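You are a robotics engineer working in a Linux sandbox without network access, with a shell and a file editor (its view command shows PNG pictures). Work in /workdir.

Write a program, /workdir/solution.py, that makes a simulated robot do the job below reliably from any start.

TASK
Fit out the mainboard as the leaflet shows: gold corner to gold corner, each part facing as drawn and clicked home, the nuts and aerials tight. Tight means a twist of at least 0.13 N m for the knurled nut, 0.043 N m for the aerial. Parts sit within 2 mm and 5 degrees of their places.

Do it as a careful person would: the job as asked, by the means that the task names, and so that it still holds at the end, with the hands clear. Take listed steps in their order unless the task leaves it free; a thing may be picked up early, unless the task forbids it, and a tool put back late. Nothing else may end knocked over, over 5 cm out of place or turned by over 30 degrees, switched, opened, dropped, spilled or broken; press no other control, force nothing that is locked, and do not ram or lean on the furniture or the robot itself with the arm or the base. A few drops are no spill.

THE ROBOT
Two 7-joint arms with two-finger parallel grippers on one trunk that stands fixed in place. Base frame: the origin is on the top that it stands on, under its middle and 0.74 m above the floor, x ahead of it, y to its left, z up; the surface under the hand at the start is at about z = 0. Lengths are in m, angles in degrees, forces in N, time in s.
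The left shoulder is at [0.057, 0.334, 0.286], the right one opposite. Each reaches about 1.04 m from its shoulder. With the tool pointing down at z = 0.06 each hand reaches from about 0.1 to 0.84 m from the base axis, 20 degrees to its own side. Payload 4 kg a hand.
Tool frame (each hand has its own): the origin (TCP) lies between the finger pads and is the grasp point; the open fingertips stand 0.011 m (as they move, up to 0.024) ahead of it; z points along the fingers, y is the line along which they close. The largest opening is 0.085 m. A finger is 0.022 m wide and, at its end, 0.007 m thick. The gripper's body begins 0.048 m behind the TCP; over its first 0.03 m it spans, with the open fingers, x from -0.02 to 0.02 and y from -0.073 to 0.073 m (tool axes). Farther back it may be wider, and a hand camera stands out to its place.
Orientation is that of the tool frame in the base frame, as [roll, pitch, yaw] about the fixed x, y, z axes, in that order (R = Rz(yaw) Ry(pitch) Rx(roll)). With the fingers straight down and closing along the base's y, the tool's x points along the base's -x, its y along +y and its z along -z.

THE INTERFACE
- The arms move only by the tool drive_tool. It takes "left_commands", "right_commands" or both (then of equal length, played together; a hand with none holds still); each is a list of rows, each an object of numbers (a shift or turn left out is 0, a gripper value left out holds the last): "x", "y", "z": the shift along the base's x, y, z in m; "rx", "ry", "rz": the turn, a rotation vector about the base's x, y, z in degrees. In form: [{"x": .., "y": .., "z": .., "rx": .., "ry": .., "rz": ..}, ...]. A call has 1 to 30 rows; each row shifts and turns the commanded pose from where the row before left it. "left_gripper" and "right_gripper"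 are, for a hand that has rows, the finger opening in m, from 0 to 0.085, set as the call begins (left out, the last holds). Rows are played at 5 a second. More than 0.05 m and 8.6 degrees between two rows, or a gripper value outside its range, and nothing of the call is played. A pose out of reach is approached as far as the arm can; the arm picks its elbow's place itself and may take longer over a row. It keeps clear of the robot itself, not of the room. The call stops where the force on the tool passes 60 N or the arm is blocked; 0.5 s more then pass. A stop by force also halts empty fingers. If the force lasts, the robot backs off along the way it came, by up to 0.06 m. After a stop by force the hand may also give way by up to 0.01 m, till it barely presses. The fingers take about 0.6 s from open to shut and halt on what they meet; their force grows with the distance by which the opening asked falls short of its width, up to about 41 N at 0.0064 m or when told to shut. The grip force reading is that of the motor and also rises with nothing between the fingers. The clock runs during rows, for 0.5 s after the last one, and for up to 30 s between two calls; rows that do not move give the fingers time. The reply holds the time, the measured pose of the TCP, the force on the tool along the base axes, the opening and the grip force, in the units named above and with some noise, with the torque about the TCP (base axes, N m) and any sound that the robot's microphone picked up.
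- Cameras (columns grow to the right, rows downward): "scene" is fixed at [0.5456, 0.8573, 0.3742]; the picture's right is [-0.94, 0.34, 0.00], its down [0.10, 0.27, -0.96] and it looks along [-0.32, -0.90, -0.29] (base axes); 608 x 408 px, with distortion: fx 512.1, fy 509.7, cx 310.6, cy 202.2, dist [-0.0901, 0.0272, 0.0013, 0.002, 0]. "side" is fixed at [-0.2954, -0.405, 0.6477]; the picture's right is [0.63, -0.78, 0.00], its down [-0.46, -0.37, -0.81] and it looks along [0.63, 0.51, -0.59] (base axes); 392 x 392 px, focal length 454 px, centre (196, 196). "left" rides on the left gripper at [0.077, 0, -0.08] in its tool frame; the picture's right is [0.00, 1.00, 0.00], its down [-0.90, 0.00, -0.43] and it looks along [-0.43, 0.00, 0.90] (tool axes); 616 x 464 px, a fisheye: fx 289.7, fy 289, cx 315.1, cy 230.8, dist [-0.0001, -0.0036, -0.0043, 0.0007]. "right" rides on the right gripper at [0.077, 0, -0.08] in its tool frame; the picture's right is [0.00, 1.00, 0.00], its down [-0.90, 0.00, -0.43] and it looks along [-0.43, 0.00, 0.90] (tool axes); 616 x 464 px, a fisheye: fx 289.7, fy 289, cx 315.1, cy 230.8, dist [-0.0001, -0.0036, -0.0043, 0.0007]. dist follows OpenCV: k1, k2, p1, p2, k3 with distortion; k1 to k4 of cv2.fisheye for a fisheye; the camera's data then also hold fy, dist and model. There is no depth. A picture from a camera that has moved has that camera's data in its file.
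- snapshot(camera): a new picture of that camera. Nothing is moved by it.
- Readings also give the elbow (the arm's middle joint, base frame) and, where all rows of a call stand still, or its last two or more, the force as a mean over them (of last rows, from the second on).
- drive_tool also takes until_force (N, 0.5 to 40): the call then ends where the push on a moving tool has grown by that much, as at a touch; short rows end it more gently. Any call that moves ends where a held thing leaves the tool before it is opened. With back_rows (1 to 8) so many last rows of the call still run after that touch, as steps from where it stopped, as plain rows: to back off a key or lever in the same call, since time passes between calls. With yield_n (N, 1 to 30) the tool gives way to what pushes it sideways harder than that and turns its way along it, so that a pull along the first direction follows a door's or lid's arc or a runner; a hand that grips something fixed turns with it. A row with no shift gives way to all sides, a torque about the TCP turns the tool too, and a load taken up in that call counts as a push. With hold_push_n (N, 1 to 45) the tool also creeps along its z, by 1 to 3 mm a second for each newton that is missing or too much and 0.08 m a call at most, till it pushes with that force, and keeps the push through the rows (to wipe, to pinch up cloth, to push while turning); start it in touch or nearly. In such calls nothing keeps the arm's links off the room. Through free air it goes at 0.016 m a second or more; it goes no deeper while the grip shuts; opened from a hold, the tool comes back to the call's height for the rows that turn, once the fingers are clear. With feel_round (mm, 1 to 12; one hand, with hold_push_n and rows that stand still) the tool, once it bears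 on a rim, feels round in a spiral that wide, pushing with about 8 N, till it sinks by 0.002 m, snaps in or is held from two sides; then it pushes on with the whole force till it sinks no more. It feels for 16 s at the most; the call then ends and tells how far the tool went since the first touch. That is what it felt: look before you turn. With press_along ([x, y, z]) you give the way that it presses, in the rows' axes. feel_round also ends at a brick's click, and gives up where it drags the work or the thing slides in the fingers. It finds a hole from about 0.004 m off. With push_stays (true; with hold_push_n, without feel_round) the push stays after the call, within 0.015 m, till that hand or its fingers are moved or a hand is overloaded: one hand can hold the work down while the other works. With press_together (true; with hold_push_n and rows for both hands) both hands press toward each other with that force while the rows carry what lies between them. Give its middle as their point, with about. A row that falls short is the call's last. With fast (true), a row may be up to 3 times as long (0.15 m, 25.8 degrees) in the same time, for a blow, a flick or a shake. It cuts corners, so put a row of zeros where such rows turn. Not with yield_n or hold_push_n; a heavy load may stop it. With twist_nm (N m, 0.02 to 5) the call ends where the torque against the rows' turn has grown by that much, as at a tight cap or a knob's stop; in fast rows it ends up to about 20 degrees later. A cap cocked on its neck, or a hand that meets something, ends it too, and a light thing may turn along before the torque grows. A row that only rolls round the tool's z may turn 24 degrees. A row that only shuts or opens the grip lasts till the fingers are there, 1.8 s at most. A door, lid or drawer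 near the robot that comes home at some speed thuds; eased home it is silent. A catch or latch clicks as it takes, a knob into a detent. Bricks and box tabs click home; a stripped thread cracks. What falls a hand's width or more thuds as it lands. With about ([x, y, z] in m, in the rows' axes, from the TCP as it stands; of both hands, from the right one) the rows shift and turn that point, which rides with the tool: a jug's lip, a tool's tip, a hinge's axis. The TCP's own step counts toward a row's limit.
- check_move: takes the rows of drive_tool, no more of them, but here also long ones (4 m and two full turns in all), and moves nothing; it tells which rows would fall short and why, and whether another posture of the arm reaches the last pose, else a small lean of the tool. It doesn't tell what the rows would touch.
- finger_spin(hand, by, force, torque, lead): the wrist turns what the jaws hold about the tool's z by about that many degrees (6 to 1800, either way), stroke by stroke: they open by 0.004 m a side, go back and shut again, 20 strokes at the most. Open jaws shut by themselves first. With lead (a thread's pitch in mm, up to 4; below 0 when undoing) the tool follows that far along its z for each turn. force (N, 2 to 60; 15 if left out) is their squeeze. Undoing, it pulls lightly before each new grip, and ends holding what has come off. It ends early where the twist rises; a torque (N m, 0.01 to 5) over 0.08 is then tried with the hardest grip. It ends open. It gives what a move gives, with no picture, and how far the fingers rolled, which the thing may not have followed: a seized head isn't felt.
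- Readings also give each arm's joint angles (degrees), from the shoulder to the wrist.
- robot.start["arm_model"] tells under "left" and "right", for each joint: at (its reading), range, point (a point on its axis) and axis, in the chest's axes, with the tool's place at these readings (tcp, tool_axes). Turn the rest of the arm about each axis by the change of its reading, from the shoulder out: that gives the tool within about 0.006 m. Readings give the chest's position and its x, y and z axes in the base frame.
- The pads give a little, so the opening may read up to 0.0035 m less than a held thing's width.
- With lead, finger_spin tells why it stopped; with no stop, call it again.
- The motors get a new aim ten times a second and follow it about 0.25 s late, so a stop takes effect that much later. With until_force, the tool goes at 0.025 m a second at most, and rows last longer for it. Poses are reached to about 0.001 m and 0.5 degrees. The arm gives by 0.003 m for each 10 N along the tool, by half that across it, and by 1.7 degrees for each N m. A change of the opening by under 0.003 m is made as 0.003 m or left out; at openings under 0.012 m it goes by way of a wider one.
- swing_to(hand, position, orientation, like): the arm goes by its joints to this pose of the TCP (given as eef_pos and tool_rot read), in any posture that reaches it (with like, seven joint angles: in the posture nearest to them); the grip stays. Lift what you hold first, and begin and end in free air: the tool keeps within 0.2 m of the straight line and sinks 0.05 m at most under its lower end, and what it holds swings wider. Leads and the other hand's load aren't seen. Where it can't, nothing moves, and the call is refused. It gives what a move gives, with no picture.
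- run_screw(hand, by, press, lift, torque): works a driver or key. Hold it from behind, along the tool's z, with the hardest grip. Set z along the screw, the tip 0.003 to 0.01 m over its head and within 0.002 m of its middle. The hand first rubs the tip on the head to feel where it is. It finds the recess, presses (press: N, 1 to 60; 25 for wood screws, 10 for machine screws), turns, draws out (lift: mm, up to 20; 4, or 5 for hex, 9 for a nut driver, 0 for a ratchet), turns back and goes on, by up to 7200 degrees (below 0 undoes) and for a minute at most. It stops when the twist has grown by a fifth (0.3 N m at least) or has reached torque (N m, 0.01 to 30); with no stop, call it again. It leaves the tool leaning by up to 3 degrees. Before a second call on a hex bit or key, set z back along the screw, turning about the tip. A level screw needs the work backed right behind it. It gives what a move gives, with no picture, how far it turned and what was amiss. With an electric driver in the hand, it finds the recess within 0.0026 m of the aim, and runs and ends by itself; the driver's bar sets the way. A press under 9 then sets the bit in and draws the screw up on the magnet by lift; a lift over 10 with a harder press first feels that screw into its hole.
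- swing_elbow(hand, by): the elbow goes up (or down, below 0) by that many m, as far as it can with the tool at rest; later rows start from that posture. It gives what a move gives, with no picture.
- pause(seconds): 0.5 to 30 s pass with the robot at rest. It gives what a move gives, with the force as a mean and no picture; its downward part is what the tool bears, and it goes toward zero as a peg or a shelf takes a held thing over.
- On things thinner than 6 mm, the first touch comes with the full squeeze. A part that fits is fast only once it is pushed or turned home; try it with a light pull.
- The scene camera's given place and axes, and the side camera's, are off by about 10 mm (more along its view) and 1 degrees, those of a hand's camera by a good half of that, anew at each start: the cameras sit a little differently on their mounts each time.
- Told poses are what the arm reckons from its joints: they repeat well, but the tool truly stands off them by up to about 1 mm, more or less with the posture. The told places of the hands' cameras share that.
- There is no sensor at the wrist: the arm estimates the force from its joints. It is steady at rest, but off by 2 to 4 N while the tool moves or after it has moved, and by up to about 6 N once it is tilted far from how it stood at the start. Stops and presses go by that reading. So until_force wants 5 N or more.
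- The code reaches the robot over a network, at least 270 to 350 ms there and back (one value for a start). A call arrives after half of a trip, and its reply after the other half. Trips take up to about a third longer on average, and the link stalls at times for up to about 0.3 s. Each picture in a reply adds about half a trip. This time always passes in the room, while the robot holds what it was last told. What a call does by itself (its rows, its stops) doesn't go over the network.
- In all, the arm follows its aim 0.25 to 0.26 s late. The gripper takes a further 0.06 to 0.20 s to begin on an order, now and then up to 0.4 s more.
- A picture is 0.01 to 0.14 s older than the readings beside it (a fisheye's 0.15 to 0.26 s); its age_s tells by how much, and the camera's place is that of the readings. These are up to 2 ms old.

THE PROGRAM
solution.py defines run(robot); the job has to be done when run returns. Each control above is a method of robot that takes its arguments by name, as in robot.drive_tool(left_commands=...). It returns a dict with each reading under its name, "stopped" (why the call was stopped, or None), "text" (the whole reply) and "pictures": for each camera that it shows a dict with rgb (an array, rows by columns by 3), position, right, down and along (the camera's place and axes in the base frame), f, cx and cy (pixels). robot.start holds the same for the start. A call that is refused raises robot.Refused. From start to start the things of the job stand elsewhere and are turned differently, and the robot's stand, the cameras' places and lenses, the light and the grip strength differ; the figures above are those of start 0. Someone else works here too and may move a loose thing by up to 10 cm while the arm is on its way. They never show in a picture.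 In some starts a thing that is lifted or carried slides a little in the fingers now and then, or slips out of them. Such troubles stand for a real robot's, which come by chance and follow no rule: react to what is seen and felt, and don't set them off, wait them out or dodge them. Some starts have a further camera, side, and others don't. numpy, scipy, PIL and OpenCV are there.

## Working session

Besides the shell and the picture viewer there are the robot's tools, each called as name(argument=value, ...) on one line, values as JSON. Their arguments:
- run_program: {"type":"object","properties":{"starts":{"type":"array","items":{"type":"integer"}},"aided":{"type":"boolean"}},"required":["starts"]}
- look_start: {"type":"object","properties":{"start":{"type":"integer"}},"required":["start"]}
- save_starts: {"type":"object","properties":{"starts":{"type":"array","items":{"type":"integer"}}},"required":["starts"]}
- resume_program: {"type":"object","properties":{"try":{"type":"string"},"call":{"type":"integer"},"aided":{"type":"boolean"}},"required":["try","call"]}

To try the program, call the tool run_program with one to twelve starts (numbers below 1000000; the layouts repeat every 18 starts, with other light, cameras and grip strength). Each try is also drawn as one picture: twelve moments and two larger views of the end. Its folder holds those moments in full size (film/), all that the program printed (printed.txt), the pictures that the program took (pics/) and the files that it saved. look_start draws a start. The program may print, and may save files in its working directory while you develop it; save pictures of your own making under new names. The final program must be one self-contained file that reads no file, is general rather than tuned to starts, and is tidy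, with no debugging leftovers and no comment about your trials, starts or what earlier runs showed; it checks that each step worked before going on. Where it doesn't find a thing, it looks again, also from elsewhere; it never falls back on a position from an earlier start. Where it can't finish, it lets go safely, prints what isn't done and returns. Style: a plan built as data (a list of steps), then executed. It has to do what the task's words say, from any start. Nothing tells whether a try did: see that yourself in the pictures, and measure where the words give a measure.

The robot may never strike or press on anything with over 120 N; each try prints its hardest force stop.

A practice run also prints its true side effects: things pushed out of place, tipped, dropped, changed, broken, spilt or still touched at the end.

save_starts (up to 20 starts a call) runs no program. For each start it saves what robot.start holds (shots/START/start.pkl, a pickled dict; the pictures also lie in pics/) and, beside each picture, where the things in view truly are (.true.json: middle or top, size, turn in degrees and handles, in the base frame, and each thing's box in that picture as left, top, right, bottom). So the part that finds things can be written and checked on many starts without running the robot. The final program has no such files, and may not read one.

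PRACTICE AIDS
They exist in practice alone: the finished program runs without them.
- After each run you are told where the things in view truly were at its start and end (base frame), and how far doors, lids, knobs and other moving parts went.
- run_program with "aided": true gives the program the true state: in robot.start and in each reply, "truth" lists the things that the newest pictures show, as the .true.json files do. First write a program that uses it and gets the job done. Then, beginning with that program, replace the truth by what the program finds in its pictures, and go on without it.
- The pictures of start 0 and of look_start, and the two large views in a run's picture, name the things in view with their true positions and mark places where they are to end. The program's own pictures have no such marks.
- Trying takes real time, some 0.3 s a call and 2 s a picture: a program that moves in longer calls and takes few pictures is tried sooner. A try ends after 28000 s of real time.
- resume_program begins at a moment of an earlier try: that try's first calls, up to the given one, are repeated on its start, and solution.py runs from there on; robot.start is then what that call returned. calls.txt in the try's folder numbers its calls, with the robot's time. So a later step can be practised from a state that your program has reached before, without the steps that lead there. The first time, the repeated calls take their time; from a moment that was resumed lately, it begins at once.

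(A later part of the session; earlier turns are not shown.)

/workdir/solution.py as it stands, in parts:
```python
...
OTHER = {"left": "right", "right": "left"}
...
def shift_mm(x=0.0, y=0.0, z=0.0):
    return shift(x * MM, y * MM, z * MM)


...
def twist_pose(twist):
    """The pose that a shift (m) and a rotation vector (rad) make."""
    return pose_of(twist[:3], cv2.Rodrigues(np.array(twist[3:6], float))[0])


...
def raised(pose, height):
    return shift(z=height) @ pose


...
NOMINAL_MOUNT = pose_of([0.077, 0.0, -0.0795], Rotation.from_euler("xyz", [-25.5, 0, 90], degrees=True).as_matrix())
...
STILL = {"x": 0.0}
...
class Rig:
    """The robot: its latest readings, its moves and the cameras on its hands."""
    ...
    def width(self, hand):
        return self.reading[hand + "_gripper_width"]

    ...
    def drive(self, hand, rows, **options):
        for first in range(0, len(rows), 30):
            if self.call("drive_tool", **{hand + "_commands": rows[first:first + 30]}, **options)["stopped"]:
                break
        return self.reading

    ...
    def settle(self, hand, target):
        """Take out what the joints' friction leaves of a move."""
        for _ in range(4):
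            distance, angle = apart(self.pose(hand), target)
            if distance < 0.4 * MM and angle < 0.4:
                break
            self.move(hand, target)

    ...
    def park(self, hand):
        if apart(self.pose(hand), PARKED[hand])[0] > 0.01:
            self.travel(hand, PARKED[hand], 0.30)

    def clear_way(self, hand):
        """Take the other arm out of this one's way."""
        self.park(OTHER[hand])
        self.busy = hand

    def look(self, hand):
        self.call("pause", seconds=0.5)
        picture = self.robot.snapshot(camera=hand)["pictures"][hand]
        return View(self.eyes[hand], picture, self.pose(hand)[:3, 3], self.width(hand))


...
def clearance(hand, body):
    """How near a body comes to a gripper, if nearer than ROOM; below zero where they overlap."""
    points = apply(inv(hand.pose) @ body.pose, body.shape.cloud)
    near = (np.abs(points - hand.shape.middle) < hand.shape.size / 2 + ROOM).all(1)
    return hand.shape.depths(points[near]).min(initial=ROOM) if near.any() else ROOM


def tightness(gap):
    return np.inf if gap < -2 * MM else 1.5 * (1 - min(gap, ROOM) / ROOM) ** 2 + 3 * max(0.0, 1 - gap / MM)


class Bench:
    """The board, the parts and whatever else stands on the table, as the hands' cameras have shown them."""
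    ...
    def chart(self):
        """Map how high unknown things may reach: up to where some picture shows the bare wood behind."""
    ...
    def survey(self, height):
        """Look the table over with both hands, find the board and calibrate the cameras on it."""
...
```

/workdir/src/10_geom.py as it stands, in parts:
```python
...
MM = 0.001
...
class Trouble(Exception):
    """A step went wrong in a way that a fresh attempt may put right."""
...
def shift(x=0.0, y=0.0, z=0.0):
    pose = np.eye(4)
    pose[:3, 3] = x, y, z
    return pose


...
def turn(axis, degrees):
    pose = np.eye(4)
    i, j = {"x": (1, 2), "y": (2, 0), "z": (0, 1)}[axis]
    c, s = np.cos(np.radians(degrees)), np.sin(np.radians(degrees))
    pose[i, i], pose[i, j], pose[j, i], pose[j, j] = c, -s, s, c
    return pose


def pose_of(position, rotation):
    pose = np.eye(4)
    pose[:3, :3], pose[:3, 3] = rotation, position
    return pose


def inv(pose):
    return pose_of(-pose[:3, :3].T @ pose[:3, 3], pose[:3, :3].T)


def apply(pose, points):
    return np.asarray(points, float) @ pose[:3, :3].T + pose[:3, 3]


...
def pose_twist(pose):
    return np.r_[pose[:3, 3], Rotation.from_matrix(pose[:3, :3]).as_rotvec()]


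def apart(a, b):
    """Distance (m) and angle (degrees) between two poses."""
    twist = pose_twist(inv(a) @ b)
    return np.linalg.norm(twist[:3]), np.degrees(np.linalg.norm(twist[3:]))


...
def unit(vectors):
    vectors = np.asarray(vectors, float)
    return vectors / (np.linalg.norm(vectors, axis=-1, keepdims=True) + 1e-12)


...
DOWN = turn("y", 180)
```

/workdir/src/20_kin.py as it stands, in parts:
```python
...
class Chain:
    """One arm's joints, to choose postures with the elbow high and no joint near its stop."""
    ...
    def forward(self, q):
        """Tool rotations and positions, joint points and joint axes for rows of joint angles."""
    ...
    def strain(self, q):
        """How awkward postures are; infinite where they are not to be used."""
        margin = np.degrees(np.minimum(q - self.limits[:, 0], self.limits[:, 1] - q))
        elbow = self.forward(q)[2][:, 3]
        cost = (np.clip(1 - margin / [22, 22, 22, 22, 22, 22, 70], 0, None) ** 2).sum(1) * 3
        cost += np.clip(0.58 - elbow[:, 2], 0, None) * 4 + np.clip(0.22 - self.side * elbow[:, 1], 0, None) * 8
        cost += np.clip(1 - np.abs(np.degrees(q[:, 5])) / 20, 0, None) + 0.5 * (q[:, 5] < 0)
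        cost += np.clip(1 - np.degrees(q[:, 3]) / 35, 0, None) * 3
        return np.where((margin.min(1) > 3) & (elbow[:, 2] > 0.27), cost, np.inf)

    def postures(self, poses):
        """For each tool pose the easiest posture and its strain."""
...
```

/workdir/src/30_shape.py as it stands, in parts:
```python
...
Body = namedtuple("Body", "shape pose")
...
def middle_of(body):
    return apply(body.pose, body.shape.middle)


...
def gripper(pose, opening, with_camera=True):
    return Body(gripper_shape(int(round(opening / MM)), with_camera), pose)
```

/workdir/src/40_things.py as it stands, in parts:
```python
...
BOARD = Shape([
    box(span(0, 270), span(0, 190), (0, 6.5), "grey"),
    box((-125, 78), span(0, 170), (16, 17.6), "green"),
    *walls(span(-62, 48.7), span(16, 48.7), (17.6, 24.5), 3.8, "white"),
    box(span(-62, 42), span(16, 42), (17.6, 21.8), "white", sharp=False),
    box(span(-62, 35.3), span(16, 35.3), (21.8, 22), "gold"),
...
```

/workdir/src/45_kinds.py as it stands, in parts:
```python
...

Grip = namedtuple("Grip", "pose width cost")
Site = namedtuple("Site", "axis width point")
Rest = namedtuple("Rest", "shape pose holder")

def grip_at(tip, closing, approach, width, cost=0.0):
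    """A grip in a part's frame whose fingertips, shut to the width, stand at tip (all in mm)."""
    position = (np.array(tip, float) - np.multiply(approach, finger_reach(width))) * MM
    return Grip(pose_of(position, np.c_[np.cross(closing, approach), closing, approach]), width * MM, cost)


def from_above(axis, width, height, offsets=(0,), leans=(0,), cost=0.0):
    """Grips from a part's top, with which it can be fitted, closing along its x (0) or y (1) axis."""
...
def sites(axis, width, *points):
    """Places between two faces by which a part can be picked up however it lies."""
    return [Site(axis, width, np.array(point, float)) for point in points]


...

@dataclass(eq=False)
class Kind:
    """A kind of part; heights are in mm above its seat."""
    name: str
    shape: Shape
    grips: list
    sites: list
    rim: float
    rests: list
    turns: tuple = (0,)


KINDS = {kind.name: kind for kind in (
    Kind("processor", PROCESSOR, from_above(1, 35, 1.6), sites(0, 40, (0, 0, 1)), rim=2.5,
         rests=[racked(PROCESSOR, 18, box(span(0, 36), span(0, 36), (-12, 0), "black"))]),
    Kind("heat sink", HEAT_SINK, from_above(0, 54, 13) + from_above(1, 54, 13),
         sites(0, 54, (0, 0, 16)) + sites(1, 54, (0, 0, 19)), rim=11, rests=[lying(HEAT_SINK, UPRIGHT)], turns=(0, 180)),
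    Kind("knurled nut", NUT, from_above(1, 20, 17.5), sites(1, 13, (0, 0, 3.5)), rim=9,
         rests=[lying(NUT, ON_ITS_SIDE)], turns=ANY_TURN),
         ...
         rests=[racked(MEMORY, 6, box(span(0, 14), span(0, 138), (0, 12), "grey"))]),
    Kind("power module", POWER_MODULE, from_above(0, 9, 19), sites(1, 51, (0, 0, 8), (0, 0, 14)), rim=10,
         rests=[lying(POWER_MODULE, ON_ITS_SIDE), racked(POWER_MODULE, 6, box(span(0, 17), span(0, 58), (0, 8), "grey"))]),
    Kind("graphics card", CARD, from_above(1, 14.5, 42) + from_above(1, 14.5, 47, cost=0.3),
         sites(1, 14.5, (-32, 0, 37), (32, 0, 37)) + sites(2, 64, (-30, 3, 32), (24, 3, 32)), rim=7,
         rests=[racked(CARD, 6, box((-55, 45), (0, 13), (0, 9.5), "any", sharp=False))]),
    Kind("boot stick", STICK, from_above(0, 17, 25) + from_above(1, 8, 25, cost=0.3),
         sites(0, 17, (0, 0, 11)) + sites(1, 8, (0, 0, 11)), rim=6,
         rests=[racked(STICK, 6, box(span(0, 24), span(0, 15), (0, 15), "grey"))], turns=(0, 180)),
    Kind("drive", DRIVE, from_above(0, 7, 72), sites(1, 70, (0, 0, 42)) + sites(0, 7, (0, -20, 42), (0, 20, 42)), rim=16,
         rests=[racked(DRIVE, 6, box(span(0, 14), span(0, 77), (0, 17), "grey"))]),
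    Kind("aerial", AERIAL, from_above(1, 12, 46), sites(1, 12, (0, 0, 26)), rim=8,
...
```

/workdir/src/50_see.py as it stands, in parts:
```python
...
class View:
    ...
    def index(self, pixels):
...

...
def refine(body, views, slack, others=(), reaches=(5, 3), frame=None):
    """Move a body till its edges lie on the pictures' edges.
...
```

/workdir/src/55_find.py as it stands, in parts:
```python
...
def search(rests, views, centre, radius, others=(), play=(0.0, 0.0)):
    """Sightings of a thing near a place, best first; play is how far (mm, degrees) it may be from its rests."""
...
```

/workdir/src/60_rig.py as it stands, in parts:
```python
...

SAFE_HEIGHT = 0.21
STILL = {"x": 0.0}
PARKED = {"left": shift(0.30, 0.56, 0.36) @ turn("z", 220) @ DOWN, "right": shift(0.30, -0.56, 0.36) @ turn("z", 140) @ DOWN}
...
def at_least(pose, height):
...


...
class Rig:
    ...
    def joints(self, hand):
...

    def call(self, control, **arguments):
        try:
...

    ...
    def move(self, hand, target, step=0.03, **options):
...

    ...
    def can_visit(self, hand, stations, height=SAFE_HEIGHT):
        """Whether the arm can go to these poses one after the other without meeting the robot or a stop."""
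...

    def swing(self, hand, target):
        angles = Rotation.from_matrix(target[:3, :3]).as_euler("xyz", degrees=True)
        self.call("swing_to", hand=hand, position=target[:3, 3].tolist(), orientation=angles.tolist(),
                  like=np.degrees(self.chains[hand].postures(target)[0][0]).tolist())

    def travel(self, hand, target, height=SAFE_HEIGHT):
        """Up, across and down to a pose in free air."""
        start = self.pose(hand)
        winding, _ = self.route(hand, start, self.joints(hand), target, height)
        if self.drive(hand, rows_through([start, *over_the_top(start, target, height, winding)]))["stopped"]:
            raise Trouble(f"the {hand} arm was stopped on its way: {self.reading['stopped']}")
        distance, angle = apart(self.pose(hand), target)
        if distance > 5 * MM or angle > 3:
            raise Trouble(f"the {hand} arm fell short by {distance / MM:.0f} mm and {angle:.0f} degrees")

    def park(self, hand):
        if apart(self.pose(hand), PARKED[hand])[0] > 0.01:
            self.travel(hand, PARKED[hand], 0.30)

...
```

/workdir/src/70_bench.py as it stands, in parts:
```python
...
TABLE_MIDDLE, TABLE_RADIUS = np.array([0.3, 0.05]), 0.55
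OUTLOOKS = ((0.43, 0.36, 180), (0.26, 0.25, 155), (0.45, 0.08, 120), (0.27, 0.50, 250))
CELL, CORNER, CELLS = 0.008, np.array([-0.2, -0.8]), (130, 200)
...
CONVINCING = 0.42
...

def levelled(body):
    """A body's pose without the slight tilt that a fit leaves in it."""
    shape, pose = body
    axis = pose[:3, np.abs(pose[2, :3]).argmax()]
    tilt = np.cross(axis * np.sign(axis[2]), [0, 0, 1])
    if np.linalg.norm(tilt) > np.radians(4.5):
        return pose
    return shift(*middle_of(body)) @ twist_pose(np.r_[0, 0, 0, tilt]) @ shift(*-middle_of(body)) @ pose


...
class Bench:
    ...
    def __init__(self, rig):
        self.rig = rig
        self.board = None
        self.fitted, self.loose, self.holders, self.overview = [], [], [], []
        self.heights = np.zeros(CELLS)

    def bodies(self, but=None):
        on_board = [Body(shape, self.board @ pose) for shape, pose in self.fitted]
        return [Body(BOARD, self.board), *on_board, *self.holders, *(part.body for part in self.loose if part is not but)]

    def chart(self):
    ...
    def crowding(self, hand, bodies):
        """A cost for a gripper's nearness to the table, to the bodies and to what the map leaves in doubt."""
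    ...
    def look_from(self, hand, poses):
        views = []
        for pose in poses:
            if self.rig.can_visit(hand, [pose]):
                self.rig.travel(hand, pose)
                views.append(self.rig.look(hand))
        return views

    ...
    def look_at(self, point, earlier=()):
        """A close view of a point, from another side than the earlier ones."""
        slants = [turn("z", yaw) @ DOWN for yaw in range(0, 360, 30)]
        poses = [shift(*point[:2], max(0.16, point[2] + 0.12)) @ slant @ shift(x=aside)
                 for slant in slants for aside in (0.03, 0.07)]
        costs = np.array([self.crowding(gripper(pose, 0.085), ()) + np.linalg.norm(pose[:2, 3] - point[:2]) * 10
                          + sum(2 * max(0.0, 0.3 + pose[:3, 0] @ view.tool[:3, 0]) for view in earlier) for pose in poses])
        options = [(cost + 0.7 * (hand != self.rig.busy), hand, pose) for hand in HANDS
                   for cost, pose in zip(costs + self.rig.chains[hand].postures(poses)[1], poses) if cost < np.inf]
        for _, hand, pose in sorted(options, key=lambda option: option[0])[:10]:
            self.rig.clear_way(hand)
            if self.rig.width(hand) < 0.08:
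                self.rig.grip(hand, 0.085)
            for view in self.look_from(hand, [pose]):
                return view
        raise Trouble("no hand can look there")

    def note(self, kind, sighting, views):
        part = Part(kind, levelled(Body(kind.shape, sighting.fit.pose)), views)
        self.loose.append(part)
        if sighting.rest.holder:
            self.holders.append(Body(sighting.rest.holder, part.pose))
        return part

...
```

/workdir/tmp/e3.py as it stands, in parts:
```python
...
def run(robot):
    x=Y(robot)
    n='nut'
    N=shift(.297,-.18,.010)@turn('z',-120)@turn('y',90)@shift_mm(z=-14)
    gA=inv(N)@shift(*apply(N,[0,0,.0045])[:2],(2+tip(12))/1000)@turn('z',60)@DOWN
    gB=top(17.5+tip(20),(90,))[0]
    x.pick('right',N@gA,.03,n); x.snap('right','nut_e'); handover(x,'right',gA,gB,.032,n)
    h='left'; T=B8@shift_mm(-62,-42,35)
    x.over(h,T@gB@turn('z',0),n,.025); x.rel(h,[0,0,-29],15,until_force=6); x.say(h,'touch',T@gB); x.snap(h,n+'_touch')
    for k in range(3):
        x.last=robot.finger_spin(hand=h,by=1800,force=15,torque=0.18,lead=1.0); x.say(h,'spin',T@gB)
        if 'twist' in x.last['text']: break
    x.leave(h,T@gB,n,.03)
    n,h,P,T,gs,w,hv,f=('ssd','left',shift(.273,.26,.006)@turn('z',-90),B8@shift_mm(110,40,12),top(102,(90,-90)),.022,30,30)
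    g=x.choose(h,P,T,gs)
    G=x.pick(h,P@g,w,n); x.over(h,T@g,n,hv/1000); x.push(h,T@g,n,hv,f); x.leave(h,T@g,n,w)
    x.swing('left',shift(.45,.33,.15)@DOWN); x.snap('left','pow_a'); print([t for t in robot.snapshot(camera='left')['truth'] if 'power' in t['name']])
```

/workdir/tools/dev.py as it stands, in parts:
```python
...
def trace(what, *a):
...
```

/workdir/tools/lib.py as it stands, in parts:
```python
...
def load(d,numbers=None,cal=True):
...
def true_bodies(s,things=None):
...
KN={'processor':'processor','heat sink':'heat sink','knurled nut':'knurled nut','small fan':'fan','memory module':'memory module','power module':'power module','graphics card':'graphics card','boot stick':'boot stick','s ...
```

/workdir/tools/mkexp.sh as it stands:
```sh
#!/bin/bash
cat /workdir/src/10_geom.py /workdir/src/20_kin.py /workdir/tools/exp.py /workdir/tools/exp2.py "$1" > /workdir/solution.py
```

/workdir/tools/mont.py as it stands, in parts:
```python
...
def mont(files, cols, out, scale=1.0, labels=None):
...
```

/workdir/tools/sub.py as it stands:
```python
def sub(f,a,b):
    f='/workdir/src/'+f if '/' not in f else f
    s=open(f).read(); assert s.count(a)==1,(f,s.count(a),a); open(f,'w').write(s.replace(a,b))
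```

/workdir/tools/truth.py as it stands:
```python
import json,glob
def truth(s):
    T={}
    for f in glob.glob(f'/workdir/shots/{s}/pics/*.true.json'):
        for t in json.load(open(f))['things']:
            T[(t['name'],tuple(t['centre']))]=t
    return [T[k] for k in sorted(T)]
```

```bash
cd /workdir; python3 - <<'E'
exec(open('tools/sub.py').read())
s=open('src/60_rig.py').read()
a=s.index('    def swing(self'); b=s.index('    def travel(self')
s=s[:a]+'''    def swing_over(self, hand, target):
        """Take the hand over a pose by the arm's joints, into the posture that suits that pose best."""
        posture = self.chains[hand].postures(target)[0][0]
        height = SWING_HEIGHT if np.abs(posture - self.joints(hand))[:6].max() > 0.7 else SAFE_HEIGHT
        if self.pose(hand)[2, 3] < height - 0.01:
            self.move(hand, at_least(self.pose(hand), height), step=0.045)
        over = at_least(target, height)
        self.call("swing_to", hand=hand, position=over[:3, 3].tolist(), like=np.degrees(posture).tolist(),
                  orientation=Rotation.from_matrix(over[:3, :3]).as_euler("xyz", degrees=True).tolist())

    def get_ready(self, hand, stations):
        """Swing over the first of the poses, and tell whether the arm can visit them all from there."""
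        try:
            self.swing_over(hand, stations[0])
        except Trouble:
            return False
        return self.can_visit(hand, stations)

'''+s[b:]
open('src/60_rig.py','w').write(s)
sub('60_rig.py','SAFE_HEIGHT = 0.21','SAFE_HEIGHT, SWING_HEIGHT = 0.21, 0.33')
sub('60_rig.py','self.travel(hand, PARKED[hand], 0.30)','self.swing_over(hand, PARKED[hand])')
sub('20_kin.py','''        cost += np.clip(1 - np.degrees(q[:, 3]) / 35, 0, None) * 3''','''        cost += np.clip(1 - np.degrees(q[:, 3]) / 35, 0, None) * 3 + np.clip(-3 * self.side * tool[:, 1], 0, None)''')
sub('20_kin.py','''        elbow = self.forward(q)[2][:, 3]''','''        _, tool, points, _ = self.forward(q)
        elbow = points[:, 3]''')
sub('45_kinds.py','''    turns: tuple = (0,)
''','''    turns: tuple = (0,)
    shut: float = 0.0
    beside: str = ""
''')
sub('45_kinds.py','''(-12, 0), "black"))]),''','''(-12, 0), "black"))], shut=32),''')
sub('45_kinds.py','''from_above(1, 35, 1.6)''','''from_above(1, 35, 2.4)''')
sub('45_kinds.py','''(0, 17), "grey"))]),''','''(0, 17), "grey"))], beside="memory module"),''')
sub('45_kinds.py','''sites(1, 13, (0, 0, 3.5))''','''sites(1, 13, (0, 0, 3))''')
sub('45_kinds.py','''(0, 15), "grey"))], turns=(0, 180)),''','''(0, 15), "grey"))], beside="memory module"),''')

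s=open('src/70_bench.py').read()
a=s.index('@dataclass'); b=s.index('def levelled')
s=s[:a]+'''@dataclass(eq=False)
class Part:
    """One part of the job: lying about (pose), fitted (seat, in the board's frame), or neither while in a hand."""
    kind: Kind
    pose: np.ndarray = None
    seat: np.ndarray = None
    holder: Body = None

    @property
    def body(self):
        return Body(self.kind.shape, self.pose)


'''+s[b:]
a=s.index('    def note(')
s=s[:a]+'''    def confirm(self, part, guess):
        """Look at a sighting from close by, and take the part's pose from there if it holds good."""
        shape, point = part.kind.shape, apply(guess.fit.pose, part.kind.shape.middle)
        views = [self.look_at(point)]
        views.append(self.look_at(point, views))
        sightings = search([guess.rest], views, point, 0.025, self.bodies(but=part))
        trace("find", part.kind, guess, sightings, views)
        if not sightings or sightings[0].rank < CONVINCING:
            return False
        pose = sightings[0].fit.pose
        if guess.rest.holder:
            part.holder = Body(guess.rest.holder, levelled(Body(shape, pose)))
        settled, tilted = (refine(Body(shape, pose), views, slack, self.around(part), reaches=(4, 3, 2))
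                           for slack in ((1, 1, 0.5, 0.5, 0.5, 1), (2, 2, 3, 6, 6, 3)))
        is_tilted = tilted.score > 1.03 * settled.score and apart(tilted.pose, settled.pose)[1] > 6
        part.pose = tilted.pose if is_tilted else levelled(Body(shape, settled.pose))
        self.recent = views + self.recent[:6]
        return True

    def find(self, part):
        """Find a part in the overview, first next to the kind that it is stored beside."""
        kind = part.kind
        places = [(middle_of(other.body), 0.14) for other in self.parts if other.kind.name == kind.beside and other.pose is not None]
        for centre, radius in [*places[-1:], (TABLE_MIDDLE, TABLE_RADIUS)]:
            guesses = search(kind.rests, self.overview + self.recent, centre, radius, self.bodies(but=part))
            if any(self.confirm(part, guess) for guess in guesses[:3] if guess.rank > 0.6 * CONVINCING):
                return True
        return False

    def follow_part(self, part, view):
        """Correct a lying part's pose by one more view; False if it is no longer there."""
        fit = refine(part.body, [view], (2, 2, 0.6, 0.4, 0.4, 2), self.around(part), reaches=(6, 4, 2))
        trace("fit", "hover", part.kind, fit, view)
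        if fit.score > 0.3:
            part.pose = levelled(Body(part.kind.shape, fit.pose))
        return fit.score > 0.3

    def follow_board(self, view, held=()):
        """Correct the board's pose by one more view."""
        fit = refine(Body(BOARD, self.board), [view], (2, 2, 1, 0.15, 0.15, 0.6), [*self.bodies()[1:], *held], (6, 4, 2))
        trace("board", f"v{view.number} s{fit.score:.2f}", pose_twist(inv(self.board) @ fit.pose) * np.repeat([1000, 57.3], 3))
        if fit.score < 0.3:
            raise Trouble("the board is not where it was")
        self.board = fit.pose
'''
open('src/70_bench.py','w').write(s)
sub('70_bench.py','''        self.fitted, self.loose, self.holders, self.overview = [], [], [], []
''','''        self.parts, self.overview, self.recent = [], [], []
''')
sub('70_bench.py','''        on_board = [Body(shape, self.board @ pose) for shape, pose in self.fitted]
        return [Body(BOARD, self.board), *on_board, *self.holders, *(part.body for part in self.loose if part is not but)]
''','''        """The board, then the parts and their holders."""
        parts = [part for part in self.parts if part is not but]
        return [Body(BOARD, self.board), *(part.holder for part in parts if part.holder),
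                *(Body(part.kind.shape, self.board @ part.seat) for part in parts if part.seat is not None),
                *(part.body for part in parts if part.pose is not None)]

    def around(self, part):
        """All bodies but the part's own."""
        return self.bodies(but=part) + [part.holder] * bool(part.holder)
''')
sub('70_bench.py','if self.rig.can_visit(hand, [pose]):','if self.rig.get_ready(hand, [pose]):')
sub('70_bench.py','0.7 * (hand != self.rig.busy)','0.4 * (hand != self.rig.busy)')
sub('70_bench.py','(0.27, 0.50, 250))','(0.24, 0.50, 190))')
E
cat > src/80_plan.py <<'E'


# ---------------------------------------------------------------- choosing hands and grips

Way = namedtuple("Way", "cost hand grip pose opening")
Pick = namedtuple("Pick", "cost part way seating")
Meeting = namedtuple("Meeting", "cost pose grip opening")
MEETING_PLACE = np.array([0.38, 0.0, 0.25])
SPARES = (16 * MM, 10 * MM, 6 * MM)


def by_cost(options):
    return sorted((option for option in options if option.cost < np.inf), key=lambda option: option.cost)


def turned_grips(kind, grips):
    """The grips, repeated for each turn that leaves the part as it was."""
    return [grip._replace(pose=turn("z", angle) @ grip.pose) for grip in grips for angle in kind.turns]


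def site_grips(part):
    """Grips from above on a part as it lies, as deep as what it lies on allows."""
    grips = []
    for site, angle in itertools.product(part.kind.sites, part.kind.turns):
        pose = part.pose @ turn("z", angle)
        closing, down = np.eye(3)[site.axis], -pose[2, :3]
        if abs(closing @ down) > 0.4:
            continue
        height = (apply(pose, site.point * MM)[2] - apply(pose, part.kind.shape.corners)[:, 2].min()) / MM
        down = unit(down - closing * (closing @ down))
        for lean, sign in itertools.product(np.radians([0, -15, 15, -30, 30]), (1, -1)):
            approach = np.cos(lean) * down + np.sin(lean) * np.cross(closing, down)
            depth = min(9.0, (height - 2.2 - 11 * abs(np.sin(lean))) / np.cos(lean))
            grip = grip_at(site.point + depth * approach, sign * closing, approach, site.width, 3 * abs(lean) + 2 * (depth < 1))
            grips.append(grip._replace(pose=turn("z", angle) @ grip.pose))
    return grips


def meeting_poses(giver, taker, side):
    """Poses of a part at the meeting place that turn two tool axes (in its frame) each toward its own arm."""
    across = unit(giver - taker)
    other = unit(np.cross(across, np.eye(3)[np.abs(across).argmin()]))
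    frame = pose_of(np.zeros(3), np.array([np.cross(-side * across, other), -side * across, other]))
    return [shift(*MEETING_PLACE) @ turn("z", yaw) @ turn("y", roll) @ frame
            for yaw in (0, -25, 25) for roll in range(0, 360, 20)]


class Planner:
    """Rates the ways to take, pass and fit a part by the arms' ease and the room that the grippers have."""

    def __init__(self, bench):
        self.bench, self.chains = bench, bench.rig.chains

    def ways(self, hand, place, grips, bodies, spares):
        """The ways in which a hand can have these grips on a part at a place, best first."""
        grips = [grip for grip in grips if (place @ grip.pose)[2, 2] < -0.65]
        poses, ways = [place @ grip.pose for grip in grips], []
        for grip, pose, strain in zip(grips, poses, self.chains[hand].postures(poses)[1] if grips else ()):
            if strain < np.inf:
                openings = [min(grip.width + spare, 0.085) for spare in spares]
                cost, opening = min((self.bench.crowding(gripper(pose, opening), bodies) - opening, opening)
                                    for opening in openings)
                ways.append(Way(grip.cost + strain + cost, hand, grip, pose, opening))
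        return by_cost(ways)

    def seatings(self, hand, part, seat, grips):
        """The ways to have a part on its seat with these grips; the openings are those to let go with."""
        return self.ways(hand, self.bench.board @ seat, turned_grips(part.kind, grips), self.bench.around(part), (10 * MM, 6 * MM))

    def fitting_grips(self, hand, part, seat):
        """The grips with which a hand can fit a part, each with the cost of doing so and the tool's pose then."""
        found = {}
        for way in self.seatings(hand, part, seat, [grip._replace(cost=grip.cost + 1e-9 * number)
                                                    for number, grip in enumerate(part.kind.grips)]):
            found.setdefault(round((way.grip.cost * 1e9) % 1000), way)
        return list(found.values())
E
echo
```

```text
(no output)
```

```bash
cd /workdir; cat > src/80_plan.py <<'E'


# ---------------------------------------------------------------- choosing hands and grips

Pick = namedtuple("Pick", "cost part way seating")
Meeting = namedtuple("Meeting", "cost way spin")
MEETING_PLACE = np.array([0.38, 0.0, 0.25])
HANDOVER_COST = 5.0
TO_TAKE, TO_LET_GO = (16 * MM, 10 * MM, 6 * MM), (10 * MM, 6 * MM)


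class Way(namedtuple("Way", "cost hand place grip opening")):
    """A hand with a grip on a part at a place, and how wide it can open there."""

    @property
    def pose(self):
        return self.place @ self.grip.pose


def by_cost(options):
    return sorted((option for option in options if option.cost < np.inf), key=lambda option: option.cost)


def site_grips(part):
    """Grips from above on a part as it lies, as deep as what it lies on allows; each with the part's pose."""
    floor = apply(part.pose, part.kind.shape.corners)[:, 2].min()
    for site, place in itertools.product(part.kind.sites, part.kind.alike(part.pose)):
        closing, down = np.eye(3)[site.axis], -place[2, :3]
        if abs(closing @ down) > 0.4:
            continue
        height = (apply(place, site.point * MM)[2] - floor) / MM
        down = unit(down - closing * (closing @ down))
        for lean, sign in itertools.product(np.radians([0, -15, 15, -30, 30]), (1, -1)):
            approach = np.cos(lean) * down + np.sin(lean) * np.cross(closing, down)
            depth = min(9.0, (height - 2.2 - 11 * abs(np.sin(lean))) / np.cos(lean))
            cost = 3 * abs(lean) + 2 * (depth < 1)
            yield place, grip_at(site.point + depth * approach, sign * closing, approach, site.width, cost)


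def meeting_places(giver, taker, side):
    """Poses of a part at the meeting place that turn two tool axes (in its frame) each toward its own arm."""
    across = -side * unit(giver - taker)
    other = unit(np.cross(across, np.eye(3)[np.abs(across).argmin()]))
    frame = pose_of(np.zeros(3), np.array([np.cross(across, other), across, other]))
    return np.array([shift(*MEETING_PLACE) @ turn("z", yaw) @ turn("y", roll) @ frame
                     for yaw in (0, -25, 25) for roll in range(0, 360, 20)])


class Planner:
    """Rates the ways to take, pass and fit a part by the arms' ease and the room that the grippers have."""

    def __init__(self, bench):
        self.bench, self.chains = bench, bench.rig.chains

    def ways(self, hand, options, bodies, spares):
        """The options (a part's pose and a grip) that a hand can carry out from above, best first."""
        options = [(place, grip) for place, grip in options if (place @ grip.pose)[2, 2] < -0.65]
        if not options:
            return []
        ways, strains = [], self.chains[hand].postures([place @ grip.pose for place, grip in options])[1]
        for (place, grip), strain in zip(options, strains):
            for opening in {min(grip.width + spare, 0.085) for spare in spares if strain < np.inf}:
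                crowding = self.bench.crowding(gripper(place @ grip.pose, opening), bodies)
                ways.append(Way(grip.cost + strain + crowding - opening + grip.width, hand, place, grip, opening))
        best = {}
        for way in by_cost(ways):
            best.setdefault((way.grip, way.place.tobytes()), way)
        return list(best.values())

    def seatings(self, hand, part, seat, grips):
        places = part.kind.alike(self.bench.board @ seat)
        return self.ways(hand, itertools.product(places, grips), self.bench.around(part), TO_LET_GO)

    def fitting_grips(self, hand, part, seat):
        """The grips with which a hand can fit a part, each with its best seating."""
        return {way.grip: way for way in reversed(self.seatings(hand, part, seat, part.kind.grips))}

    def meetings(self, hand, kind, grip, fitting):
        """The ways in which the other hand can take a part that this one holds, with one of the fitting grips."""
        options = []
        for (taking, seating), spin in itertools.product(fitting.items(), kind.turns):
            giver = gripper(turn("z", -spin) @ grip.pose, grip.width + TO_LET_GO[0])
            if giver.pose[:3, 2] @ taking.pose[:3, 2] < 0.5:
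                taker = gripper(taking.pose, min(taking.width + 12 * MM, 0.085))
                lenses = np.linalg.norm(((giver.pose - taker.pose) @ NOMINAL_MOUNT)[:3, 3])
                options.append(Meeting(seating.cost + tightness(clearance(taker, giver)) - 2 * lenses, taking, spin))
        meetings = []
        for cost, taking, spin in by_cost(options)[:4]:
            giving = turn("z", -spin) @ grip.pose
            places = meeting_places(giving[:3, 2], taking.pose[:3, 2], self.chains[hand].side)
            strains = self.chains[hand].postures(places @ giving)[1] + self.chains[OTHER[hand]].postures(places @ taking.pose)[1]
            strains += np.clip((places @ giving)[:, 2, 2] + 0.4, 0, None) * 3 + np.clip((places @ taking.pose)[:, 2, 2] + 0.4, 0, None) * 3
            opening = min(taking.width + 12 * MM, 0.085)
            meetings += [Meeting(cost + strain, Way(cost, OTHER[hand], place, taking, opening), spin)
                         for place, strain in zip(places, strains)]
        return by_cost(meetings)

    def picks(self, part, seat):
        """The ways to pick a part up: to fit it with the same grip or, failing that, to pass it on."""
        fitting = {hand: self.fitting_grips(hand, part, seat) for hand in HANDS}
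        bodies, picks = self.bench.bodies(), []
        for hand in HANDS:
            for way in self.ways(hand, itertools.product(part.kind.alike(part.pose), fitting[hand]), bodies, TO_TAKE):
                picks.append(Pick(way.cost + fitting[hand][way.grip].cost, part, way, fitting[hand][way.grip]))
        if min((pick.cost for pick in picks), default=np.inf) > 2 * HANDOVER_COST:
            for way in by_cost(way for hand in HANDS for way in self.ways(hand, site_grips(part), bodies, TO_TAKE))[:6]:
                for meeting in self.meetings(way.hand, part.kind, way.grip, fitting[OTHER[way.hand]])[:1]:
                    picks.append(Pick(way.cost + meeting.cost + HANDOVER_COST, part, way, None))
        return by_cost(picks)
E
python3 - <<'E'
exec(open('tools/sub.py').read())
sub('45_kinds.py','''Grip = namedtuple("Grip", "pose width cost")
Site =''','''Site =''')
sub('45_kinds.py','''def grip_at(''','''@dataclass(eq=False)
class Grip:
    """The tool's pose in a part's frame, the width between the pads there, and how much to avoid it."""
    pose: np.ndarray
    width: float
    cost: float = 0.0


def grip_at(''')
sub('45_kinds.py','''    beside: str = ""
''','''    beside: str = ""

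    def alike(self, pose):
        """The poses that cannot be told from this one."""
        return [pose @ turn("z", angle) for angle in self.turns]
''')
E
cat > src/90_job.py <<'E'


# ---------------------------------------------------------------- the job

Step = namedtuple("Step", "kind seat action amount")

# In the leaflet's order: the kind of part, its seat on the board (mm), and how it goes home, with what
# force (N) or twist (N m).
PLAN = [
    Step("processor", (-62, 16, 22), "lay", 8),
    Step("heat sink", (-62, 16, 28), "lay", 8),
    Step("knurled nut", (-62, -42, 33), "screw", 0.18),
    Step("knurled nut", (-62, 74, 33), "screw", 0.18),
    Step("fan", (-62, 16, 60), "click", 22),
    Step("memory module", (0, 12, 20), "click", 30),
    Step("memory module", (25, 12, 20), "click", 30),
    Step("power module", (63, 35, 20), "click", 30),
    Step("graphics card", (-53.4, -79.45, 20), "click", 30),
    Step("boot stick", (110, -55, 22), "click", 25),
    Step("drive", (110, 40, 10), "click", 30),
    Step("aerial", (-114, -12, 33.6), "screw", 0.06),
    Step("aerial", (-114, 62, 33.6), "screw", 0.06),
]

# The plainest things are looked for first, so that they hide no longer behind the others.
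SEARCH_ORDER = ("graphics card", "processor", "heat sink", "fan", "power module", "aerial", "memory module",
                "boot stick", "drive", "knurled nut")


@dataclass
class Hold:
    """A part in a hand; its grip is the one measured, and ready tells whether it can be fitted with that."""
    hand: str
    part: Part
    grip: Grip
    ready: bool


def clamped(tool, place, grip):
    """The grip that jaws get when they shut at a tool pose: they centre and square the part."""
    offset = pose_twist(inv(tool) @ place @ grip.pose) * [1, 0, 1, 0, 1, 0]
    return Grip(grip.pose @ inv(twist_pose(offset)), grip.width)


class Job:
    def __init__(self, robot):
        self.rig = Rig(robot)
        self.bench = Bench(self.rig)
        self.planner = Planner(self.bench)
        self.hold = None

    def prepare(self):
        self.bench.survey(0.25)
        self.bench.parts = [Part(KINDS[name]) for name in SEARCH_ORDER for step in PLAN if step.kind == name]
        for part in self.bench.parts:
            self.bench.find(part)
        stick, memory = (next(part for part in self.bench.parts if part.kind.name == name) for name in ("boot stick", "memory module"))
        if stick.pose is not None and memory.pose is not None and stick.pose[:3, 0] @ memory.pose[:3, 0] < 0:
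            stick.pose = stick.pose @ turn("z", 180)
        self.bench.chart()

    def held_body(self):
        return Body(self.hold.part.kind.shape, self.rig.pose(self.hold.hand) @ inv(self.hold.grip.pose))

    def check_hold(self):
        if not -3.5 * MM < self.rig.width(self.hold.hand) - self.hold.grip.width < 2.5 * MM:
            raise Trouble(f"the {self.hold.part.kind.name} is not in the fingers as it should be")

    def measure_grip(self, view, others=()):
        """See how far the part has slid down in the fingers."""
        shape, pose = self.held_body()
        closing = view.tool[:3, 1]
        down = unit([0, 0, -1] + closing * closing[2])
        frame = pose_of(view.tool[:3, 3] + 0.015 * view.tool[:3, 2], np.c_[np.cross(closing, down), closing, down])
        slides = (0, 3, 6, 9, 12, 16, -3)
        fits = [refine(Body(shape, shift(*slide * MM * down) @ pose), [view], (0.5, 0.2, 1.5, 0.3, 0.8, 0.3), others, (4, 2), frame)
                for slide in slides]
        fit = max(zip(fits, slides), key=lambda option: option[0].score - 0.03 * (option[1] != 0))[0]
        trace("fit", f"held {np.array([f.score for f in fits])} d{pose_twist(inv(frame) @ fit.pose @ inv(pose) @ frame) * np.repeat([1000, 57.3], 3)}", self.hold.part.kind, fit, view)
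        self.hold.grip = Grip(inv(fit.pose) @ view.tool, self.hold.grip.width)

    def close_on(self, way, place):
        """Go in along the fingers to a grip on a part at a place, and shut them."""
        hand, target = way.hand, place @ way.grip.pose
        self.rig.settle(hand, target @ shift(z=-0.032))
        self.rig.move(hand, target, until_force=8)
        if apart(self.rig.pose(hand), target)[0] > 3 * MM:
            raise Trouble("the fingers met something on their way in")
        self.rig.settle(hand, target)
        return clamped(self.rig.pose(hand), place, way.grip)

    def pick_up(self, step):
        rig, seat = self.rig, shift_mm(*step.seat)
        parts = [part for part in self.bench.parts if part.kind.name == step.kind and part.pose is not None]
        for _, part, way, seating in by_cost(pick for part in parts for pick in self.planner.picks(part, seat))[:8]:
            trace("pick", step.kind, f"{_:.1f} {way.cost:.1f}", way.hand, way.opening, way.pose[:3, 3], way.pose[:3, 2], bool(seating))
            rig.clear_way(way.hand)
            if rig.get_ready(way.hand, [way.pose, *([seating.pose] if seating else [])]):
                break
        else:
            raise Trouble(f"no hand can take a {step.kind}")
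        hand, part.pose = way.hand, way.place
        rig.grip(hand, way.opening)
        rig.travel(hand, way.pose @ shift(z=-0.05))
        if not self.bench.follow_part(part, rig.look(hand)):
            raise Trouble(f"the {step.kind} is not where it was")
        self.hold = Hold(hand, part, self.close_on(way, part.pose), bool(seating))
        rig.grip(hand, part.kind.shut * MM)
        self.check_hold()
        part.pose = None
        rig.move(hand, raised(rig.pose(hand), 0.03), step=0.006)
        self.check_hold()

    def hand_over(self, step):
        rig, hold = self.rig, self.hold
        giver, taker, kind = hold.hand, OTHER[hold.hand], hold.part.kind
        fitting = self.planner.fitting_grips(taker, hold.part, shift_mm(*step.seat))
        for _, way, spin in self.planner.meetings(giver, kind, hold.grip, fitting)[:12]:
            trace("meeting", f"{_:.1f}", way.pose[:3, 2], (way.place @ turn("z", -spin) @ hold.grip.pose)[:3, 2])
            if rig.can_visit(giver, [way.place @ turn("z", -spin) @ hold.grip.pose]):
                break
        else:
            raise Trouble("the hands cannot meet")
        hold.grip = Grip(turn("z", -spin) @ hold.grip.pose, hold.grip.width)
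        rig.travel(giver, way.place @ hold.grip.pose)
        self.check_hold()
        own_view = rig.look(giver)
        self.measure_grip(own_view)
        place = self.held_body().pose
        rig.grip(taker, way.opening)
        rig.swing_over(taker, place @ way.grip.pose @ shift(z=-0.12))
        rig.travel(taker, place @ way.grip.pose @ shift(z=-0.12), 0)
        rig.travel(taker, place @ way.grip.pose @ shift(z=-0.04), 0)
        view = rig.look(taker)
        fit = refine(Body(kind.shape, place), [view, own_view], (2, 2, 2, 2, 2, 2), [gripper(own_view.tool, hold.grip.width)], (8, 5, 3))
        trace("fit", f"taker {(middle_of(Body(kind.shape, fit.pose)) - middle_of(Body(kind.shape, place))) * 1000}", kind, fit, view)
        grip = self.close_on(way, fit.pose)
        rig.grip(taker, kind.shut * MM)
        self.hold = Hold(taker, hold.part, grip, True)
        self.check_hold()
        rig.grip(giver, hold.grip.width + TO_LET_GO[0])
        rig.move(giver, rig.pose(giver) @ shift(z=-0.1))
        rig.clear_way(taker)

    def line_up(self, step):
        """Bring the held part just over its seat; gives the way that it is to go on."""
        rig, hold = self.rig, self.hold
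        hand, seat, rim = hold.hand, shift_mm(*step.seat), hold.part.kind.rim * MM
        for way in self.planner.seatings(hand, hold.part, seat, [hold.grip])[:6]:
            if rig.can_visit(hand, [way.pose]):
                break
        else:
            raise Trouble("the seat cannot be reached with this grip")
        seat = inv(self.bench.board) @ way.place
        rig.travel(hand, raised(way.pose, rim + 0.04))
        for height in (0.012, 0.004):
            self.check_hold()
            view = rig.look(hand)
            self.measure_grip(view)
            self.bench.follow_board(view, [self.held_body()])
            rig.settle(hand, raised(self.bench.board @ seat @ hold.grip.pose, rim + height))
        return way._replace(place=self.bench.board @ seat, grip=hold.grip)

    def gap(self, way):
        """How far the held part stands over its seat (mm)."""
        return (self.rig.pose(way.hand)[2, 3] - way.pose[2, 3]) / MM

    def press(self, way, force, **options):
        self.rig.drive(way.hand, [STILL] * (5 if options else 10), hold_push_n=force, press_along=[0, 0, -1], **options)
        trace("gap", round(self.gap(way), 1))
        return "snap" in self.rig.reading["text"].split("heard:")[-1] and "heard:" in self.rig.reading["text"]

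    def enter(self, step, way):
        """Lower the part until it bears, and feel for the way in if that is on the rim."""
        self.rig.move(way.hand, raised(way.pose, -3 * MM), step=0.002, until_force=6)
        trace("gap", round(self.gap(way), 1))
        heard = "heard: snap" in self.rig.reading["text"]
        if self.gap(way) > self.hold.part.kind.rim - 2:
            heard = self.press(way, step.amount if step.action == "click" else 10, feel_round=4)
        return heard

    def lay(self, step, way):
        self.enter(step, way)
        return self.gap(way) < 2

    def click(self, step, way):
        return self.enter(step, way) or self.press(way, step.amount) or self.press(way, step.amount + 5, feel_round=4)

    def screw(self, step, way):
        self.enter(step, way)
        if self.gap(way) > self.hold.part.kind.rim - 1:
            return False
        for _ in range(6):
            text = self.rig.call("finger_spin", hand=way.hand, by=1080, force=15, torque=step.amount, lead=1.0)["text"]
            trace("gap", round(self.gap(way), 1))
            if "rose to the torque" in text:
                return True
        raise Trouble("it does not get tight")

    def fit(self, step):
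        rig, hold = self.rig, self.hold
        for _ in range(3):
            way = self.line_up(step)
            if getattr(self, step.action)(step, way):
                break
            rig.move(hold.hand, raised(rig.pose(hold.hand), 0.02))
        else:
            raise Trouble("it does not go home")
        if step.action != "screw":
            rig.grip(hold.hand, way.opening)
        rig.move(hold.hand, rig.pose(hold.hand) @ shift(z=-0.05), step=0.015)
        self.hold, hold.part.seat = None, inv(self.bench.board) @ way.place
        view = rig.look(hold.hand)
        self.bench.follow_board(view)
        body = Body(hold.part.kind.shape, self.bench.board @ hold.part.seat)
        fit = refine(body, [view], (0.5, 0.5, 3, 2, 2, 1), self.bench.around(hold.part), (5, 3))
        trace("fit", f"home {pose_twist(inv(body.pose) @ fit.pose) * np.repeat([1000, 57.3], 3)}", hold.part.kind, fit, view)

    def carry_out(self, step):
        trace("step", step)
        self.pick_up(step)
        if not self.hold.ready:
            self.hand_over(step)
        self.fit(step)


def run(robot):
    job = Job(robot)
    job.prepare()
    for step in PLAN:
        job.carry_out(step)
    for hand in HANDS:
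        job.rig.park(hand)
E
cat > tools/mk.sh <<'E'
#!/bin/bash
cd /workdir; cat src/*.py tools/dev.py "$@" > solution.py; python3 -c "import ast;ast.parse(open('solution.py').read())" && wc -l solution.py; python3 -m pyflakes solution.py 2>/dev/null | head
E
bash tools/mk.sh
cat > tmp/p1.py <<'E'
exec(open('/workdir/tools/lib.py').read())
def trace(*a): pass
class R: pass
def bench_of(d,s):
    robot=R(); robot.start=pickle.load(open(f'/workdir/shots/{s%18}/start.pkl','rb')); rig=Rig(robot); b=Bench(rig)
    info=pickle.load(open(d+'/bench.pkl','rb')); b.board=pickle.load(open(d+'/cal.pkl','rb'))['left'][1]; b.overview=load(d,range(info['n']))
    loose=[(n,P) for n,P in info['loose'] if n not in('drive','graphics card')]+[(KN[n],bs[0].pose) for n,bs in true_bodies(s) if KN[n] in('drive','graphics card')]
    for n,P in loose:
        K=KINDS[n]; p=Part(K,levelled(Body(K.shape,P)))
        if n=='knurled nut': p.pose[2,3]=0.01
        if K.rests[0].holder: p.holder=Body(K.rests[0].holder,p.pose)
        b.parts.append(p)
    b.chart(); return b
if __name__=='__main__':
  ims=[]
  for s in (54,55):
    b=bench_of(f'runs/021_start{s}',s); pl=Planner(b); ims.append(cv2.resize(np.uint8(b.heights/.27*255)[::-1,::-1],None,fx=4,fy=4,interpolation=0))
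    for st in PLAN:
        t=time.time(); ps=by_cost(k for p in b.parts if p.kind.name==st.kind and p.pose is not None for k in pl.picks(p,shift_mm(*st.seat)))
        if not ps: print(st.kind,'NONE'); continue
        k=ps[0]; w=k.way; print(f'{st.kind:14s} {time.time()-t:.1f}s n{len(ps)} {k.cost:.1f} pick {w.cost:.1f} {w.hand} open {w.opening*1000:.0f}',w.pose[:3,3],'z',w.pose[:3,2],'cam',w.pose[:2,0],f'seat {k.seating.cost:.1f} {k.seating.opening*1000:.0f}' if k.seating else 'handover')
        k.part.pose=None; k.part.seat=shift_mm(*st.seat)
  mont(ims,2,'tmp/m.png')
E
python3 tmp/p1.py
```

```text
1613 solution.py
processor      0.2s n4 3.3 pick 1.0 left open 51 [0.47 0.02 0.04] z [-0.  0. -1.] cam [ 0.01 -1.  ] seat 2.3 45
heat sink      0.2s n16 1.1 pick 0.0 right open 70 [ 0.37 -0.    0.03] z [-0.  0. -1.] cam [ 0.93 -0.37] seat 1.1 64
knurled nut    6.2s n10 7.8 pick 1.4 right open 29 [ 0.23 -0.15  0.03] z [-0.19 -0.18 -0.97] cam [0.71 0.66] handover
knurled nut    3.6s n4 10.1 pick 3.6 left open 29 [ 0.04 -0.08  0.03] z [-0.17  0.19 -0.97] cam [ 0.65 -0.71] handover
fan            0.3s n16 1.2 pick -0.0 right open 66 [ 0.46 -0.17  0.02] z [ 0. -0. -1.] cam [0.95 0.33] seat 1.2 60
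memory module  2.7s n70 2.8 pick 1.2 left open 23 [0.3  0.27 0.05] z [-0.26 -0.   -0.97] cam [0.97 0.  ] seat 1.6 13
memory module  1.3s n5 9.7 pick 4.3 left open 23 [0.32 0.32 0.04] z [-0.47 -0.   -0.88] cam [-0.88 -0.  ] seat 5.4 13
power module   1.7s n6 4.9 pick 0.2 left open 61 [0.38 0.17 0.02] z [ 0. -0. -1.] cam [-0.09 -1.  ] handover
graphics card  0.1s n8 2.3 pick 0.4 left open 30 [0.46 0.12 0.07] z [ 0.  0. -1.] cam [ 0. -1.] seat 1.9 24
boot stick     0.2s n2 1.4 pick 0.5 left open 33 [0.36 0.36 0.05] z [-0.  0. -1.] cam [ 1.   -0.04] seat 0.9 27
drive          0.1s n2 7.3 pick 7.3 right open 23 [0.27 0.36 0.1 ] z [ 0.  0. -1.] cam [1. 0.] seat 0.1 17
aerial NONE
aerial         0.6s n48 0.8 pick -0.0 left open 28 [0.42 0.36 0.08] z [-0.  0. -1.] cam [ 0.07 -1.  ] seat 0.8 22
processor      0.1s n4 2.6 pick 0.6 right open 51 [ 0.47 -0.13  0.04] z [-0. -0. -1.] cam [0. 1.] seat 2.0 45
heat sink      0.1s n8 3.7 pick 2.8 left open 70 [ 0.2  -0.26  0.03] z [-0. -0. -1.] cam [-0.05 -1.  ] seat 0.9 64
knurled nut    6.3s n12 6.5 pick 0.4 right open 29 [ 0.45 -0.29  0.03] z [-0. -0. -1.] cam [-0.55  0.83] handover
knurled nut    3.7s n6 5.8 pick 0.5 right open 29 [ 0.4  -0.32  0.03] z [-0.  0. -1.] cam [-0.14 -0.99] handover
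fan            0.2s n16 0.9 pick 0.2 right open 66 [ 0.47 -0.19  0.02] z [ 0.  0. -1.] cam [0.38 0.92] seat 0.7 60
memory module  3.0s n94 1.3 pick 0.6 left open 23 [0.29 0.12 0.05] z [-0. -0. -1.] cam [-1. -0.] seat 0.8 13
memory module  2.9s n8 10.7 pick 3.7 left open 23 [0.32 0.17 0.04] z [-0.47 -0.   -0.88] cam [-0.88 -0.  ] seat 7.0 13
power module   1.2s n2 7.3 pick 2.8 left open 67 [0.48 0.24 0.03] z [ 0.01 -0.26 -0.97] cam [ 0.02 -0.97] handover
graphics card  0.1s n8 2.0 pick 0.4 left open 30 [ 0.46 -0.03  0.07] z [ 0.  0. -1.] cam [ 0. -1.] seat 1.6 24
boot stick     0.1s n4 0.8 pick 0.1 left open 33 [0.36 0.21 0.05] z [-0.  0. -1.] cam [ 1.   -0.03] seat 0.7 27
drive          0.1s n4 1.5 pick 1.5 left open 23 [0.27 0.21 0.1 ] z [ 0.  0. -1.] cam [-1. -0.] seat -0.0 17
aerial         0.8s n96 1.1 pick -0.0 left open 28 [0.44 0.17 0.08] z [-0.  0. -1.] cam [ 0.99 -0.11] seat 1.2 22
aerial         0.7s n48 0.6 pick -0.0 left open 28 [0.42 0.21 0.08] z [ 0.  0. -1.] cam [0.96 0.27] seat 0.6 22
```

```bash
cd /workdir; cat > tmp/p2.py <<'E'
exec(open('/workdir/tools/lib.py').read())
st=pickle.load(open('/workdir/shots/0/start.pkl','rb'))
for h in HANDS:
  c=Chain(st,h); print(h,np.degrees(c.limits).round().tolist())
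c=Chain(st,'left')
for z in (0.03,0.06,0.105,0.16,0.21):
    row=[]
    for r in (0.14,.16,.18,.2,.22,.25,.6,.7,.75,.8):
        q,s=c.postures([shift(0.057+r*.6,0.334-r*.8,z)@turn('z',a)@DOWN for a in range(0,360,45)]); k=s.argmin(); row.append(f'{s[k]:.1f}/{np.degrees(q[k,3]):.0f}')
    print(z,row)
E
python3 tmp/p2.py; grep -h " drive l" runs/021_start5*/log.txt | awk -F'q\\[' '{split($2,a," "); if (a[4]>132) print}' | cut -c1-90 | head
```

```text
left [[-175.0, 175.0], [-126.0, 126.0], [-175.0, 175.0], [2.0, 145.0], [-175.0, 175.0], [-117.0, 117.0], [-175.0, 175.0]]
right [[-175.0, 175.0], [-126.0, 126.0], [-175.0, 175.0], [2.0, 145.0], [-175.0, 175.0], [-117.0, 117.0], [-175.0, 175.0]]
0.03 ['inf/165', 'inf/161', 'inf/157', 'inf/154', 'inf/150', 'inf/145', '1.5/71', '2.7/36', 'inf/9', 'inf/-9']
0.06 ['inf/162', 'inf/159', 'inf/155', 'inf/152', 'inf/148', '2.0/141', '1.4/70', '2.6/35', 'inf/11', 'inf/-9']
0.105 ['inf/157', 'inf/154', 'inf/151', 'inf/148', 'inf/145', '1.4/138', '1.3/68', '2.9/31', 'inf/8', 'inf/-10']
0.16 ['inf/149', 'inf/147', 'inf/144', '1.7/139', '1.2/137', '0.6/132', '1.2/64', '3.5/24', 'inf/-3', 'inf/-12']
0.21 ['1.6/139', '1.3/137', '0.9/135', '0.6/133', '0.3/130', '0.1/127', '1.1/59', '6.9/10', 'inf/-6', 'inf/-14']
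    194 drive l n9  p[101.6  93.7 161.1] q[ 91   4  12 134  -1  42  12] Fz1.0 w85.3 
    231 drive l n20  p[277.3 246.7 160.1] q[124 -18  92 137  26  46  69] Fz-0.3 w85.3 
    251 drive l n20  p[277.4 287.7 160.3] q[110 -19  86 138  27  46  77] Fz-1.0 w85.3 
    282 drive l n18  p[246.1 196.4 175.1] q[ 73   0  38 135   0  45 115] Fz0.9 w85.1 
```

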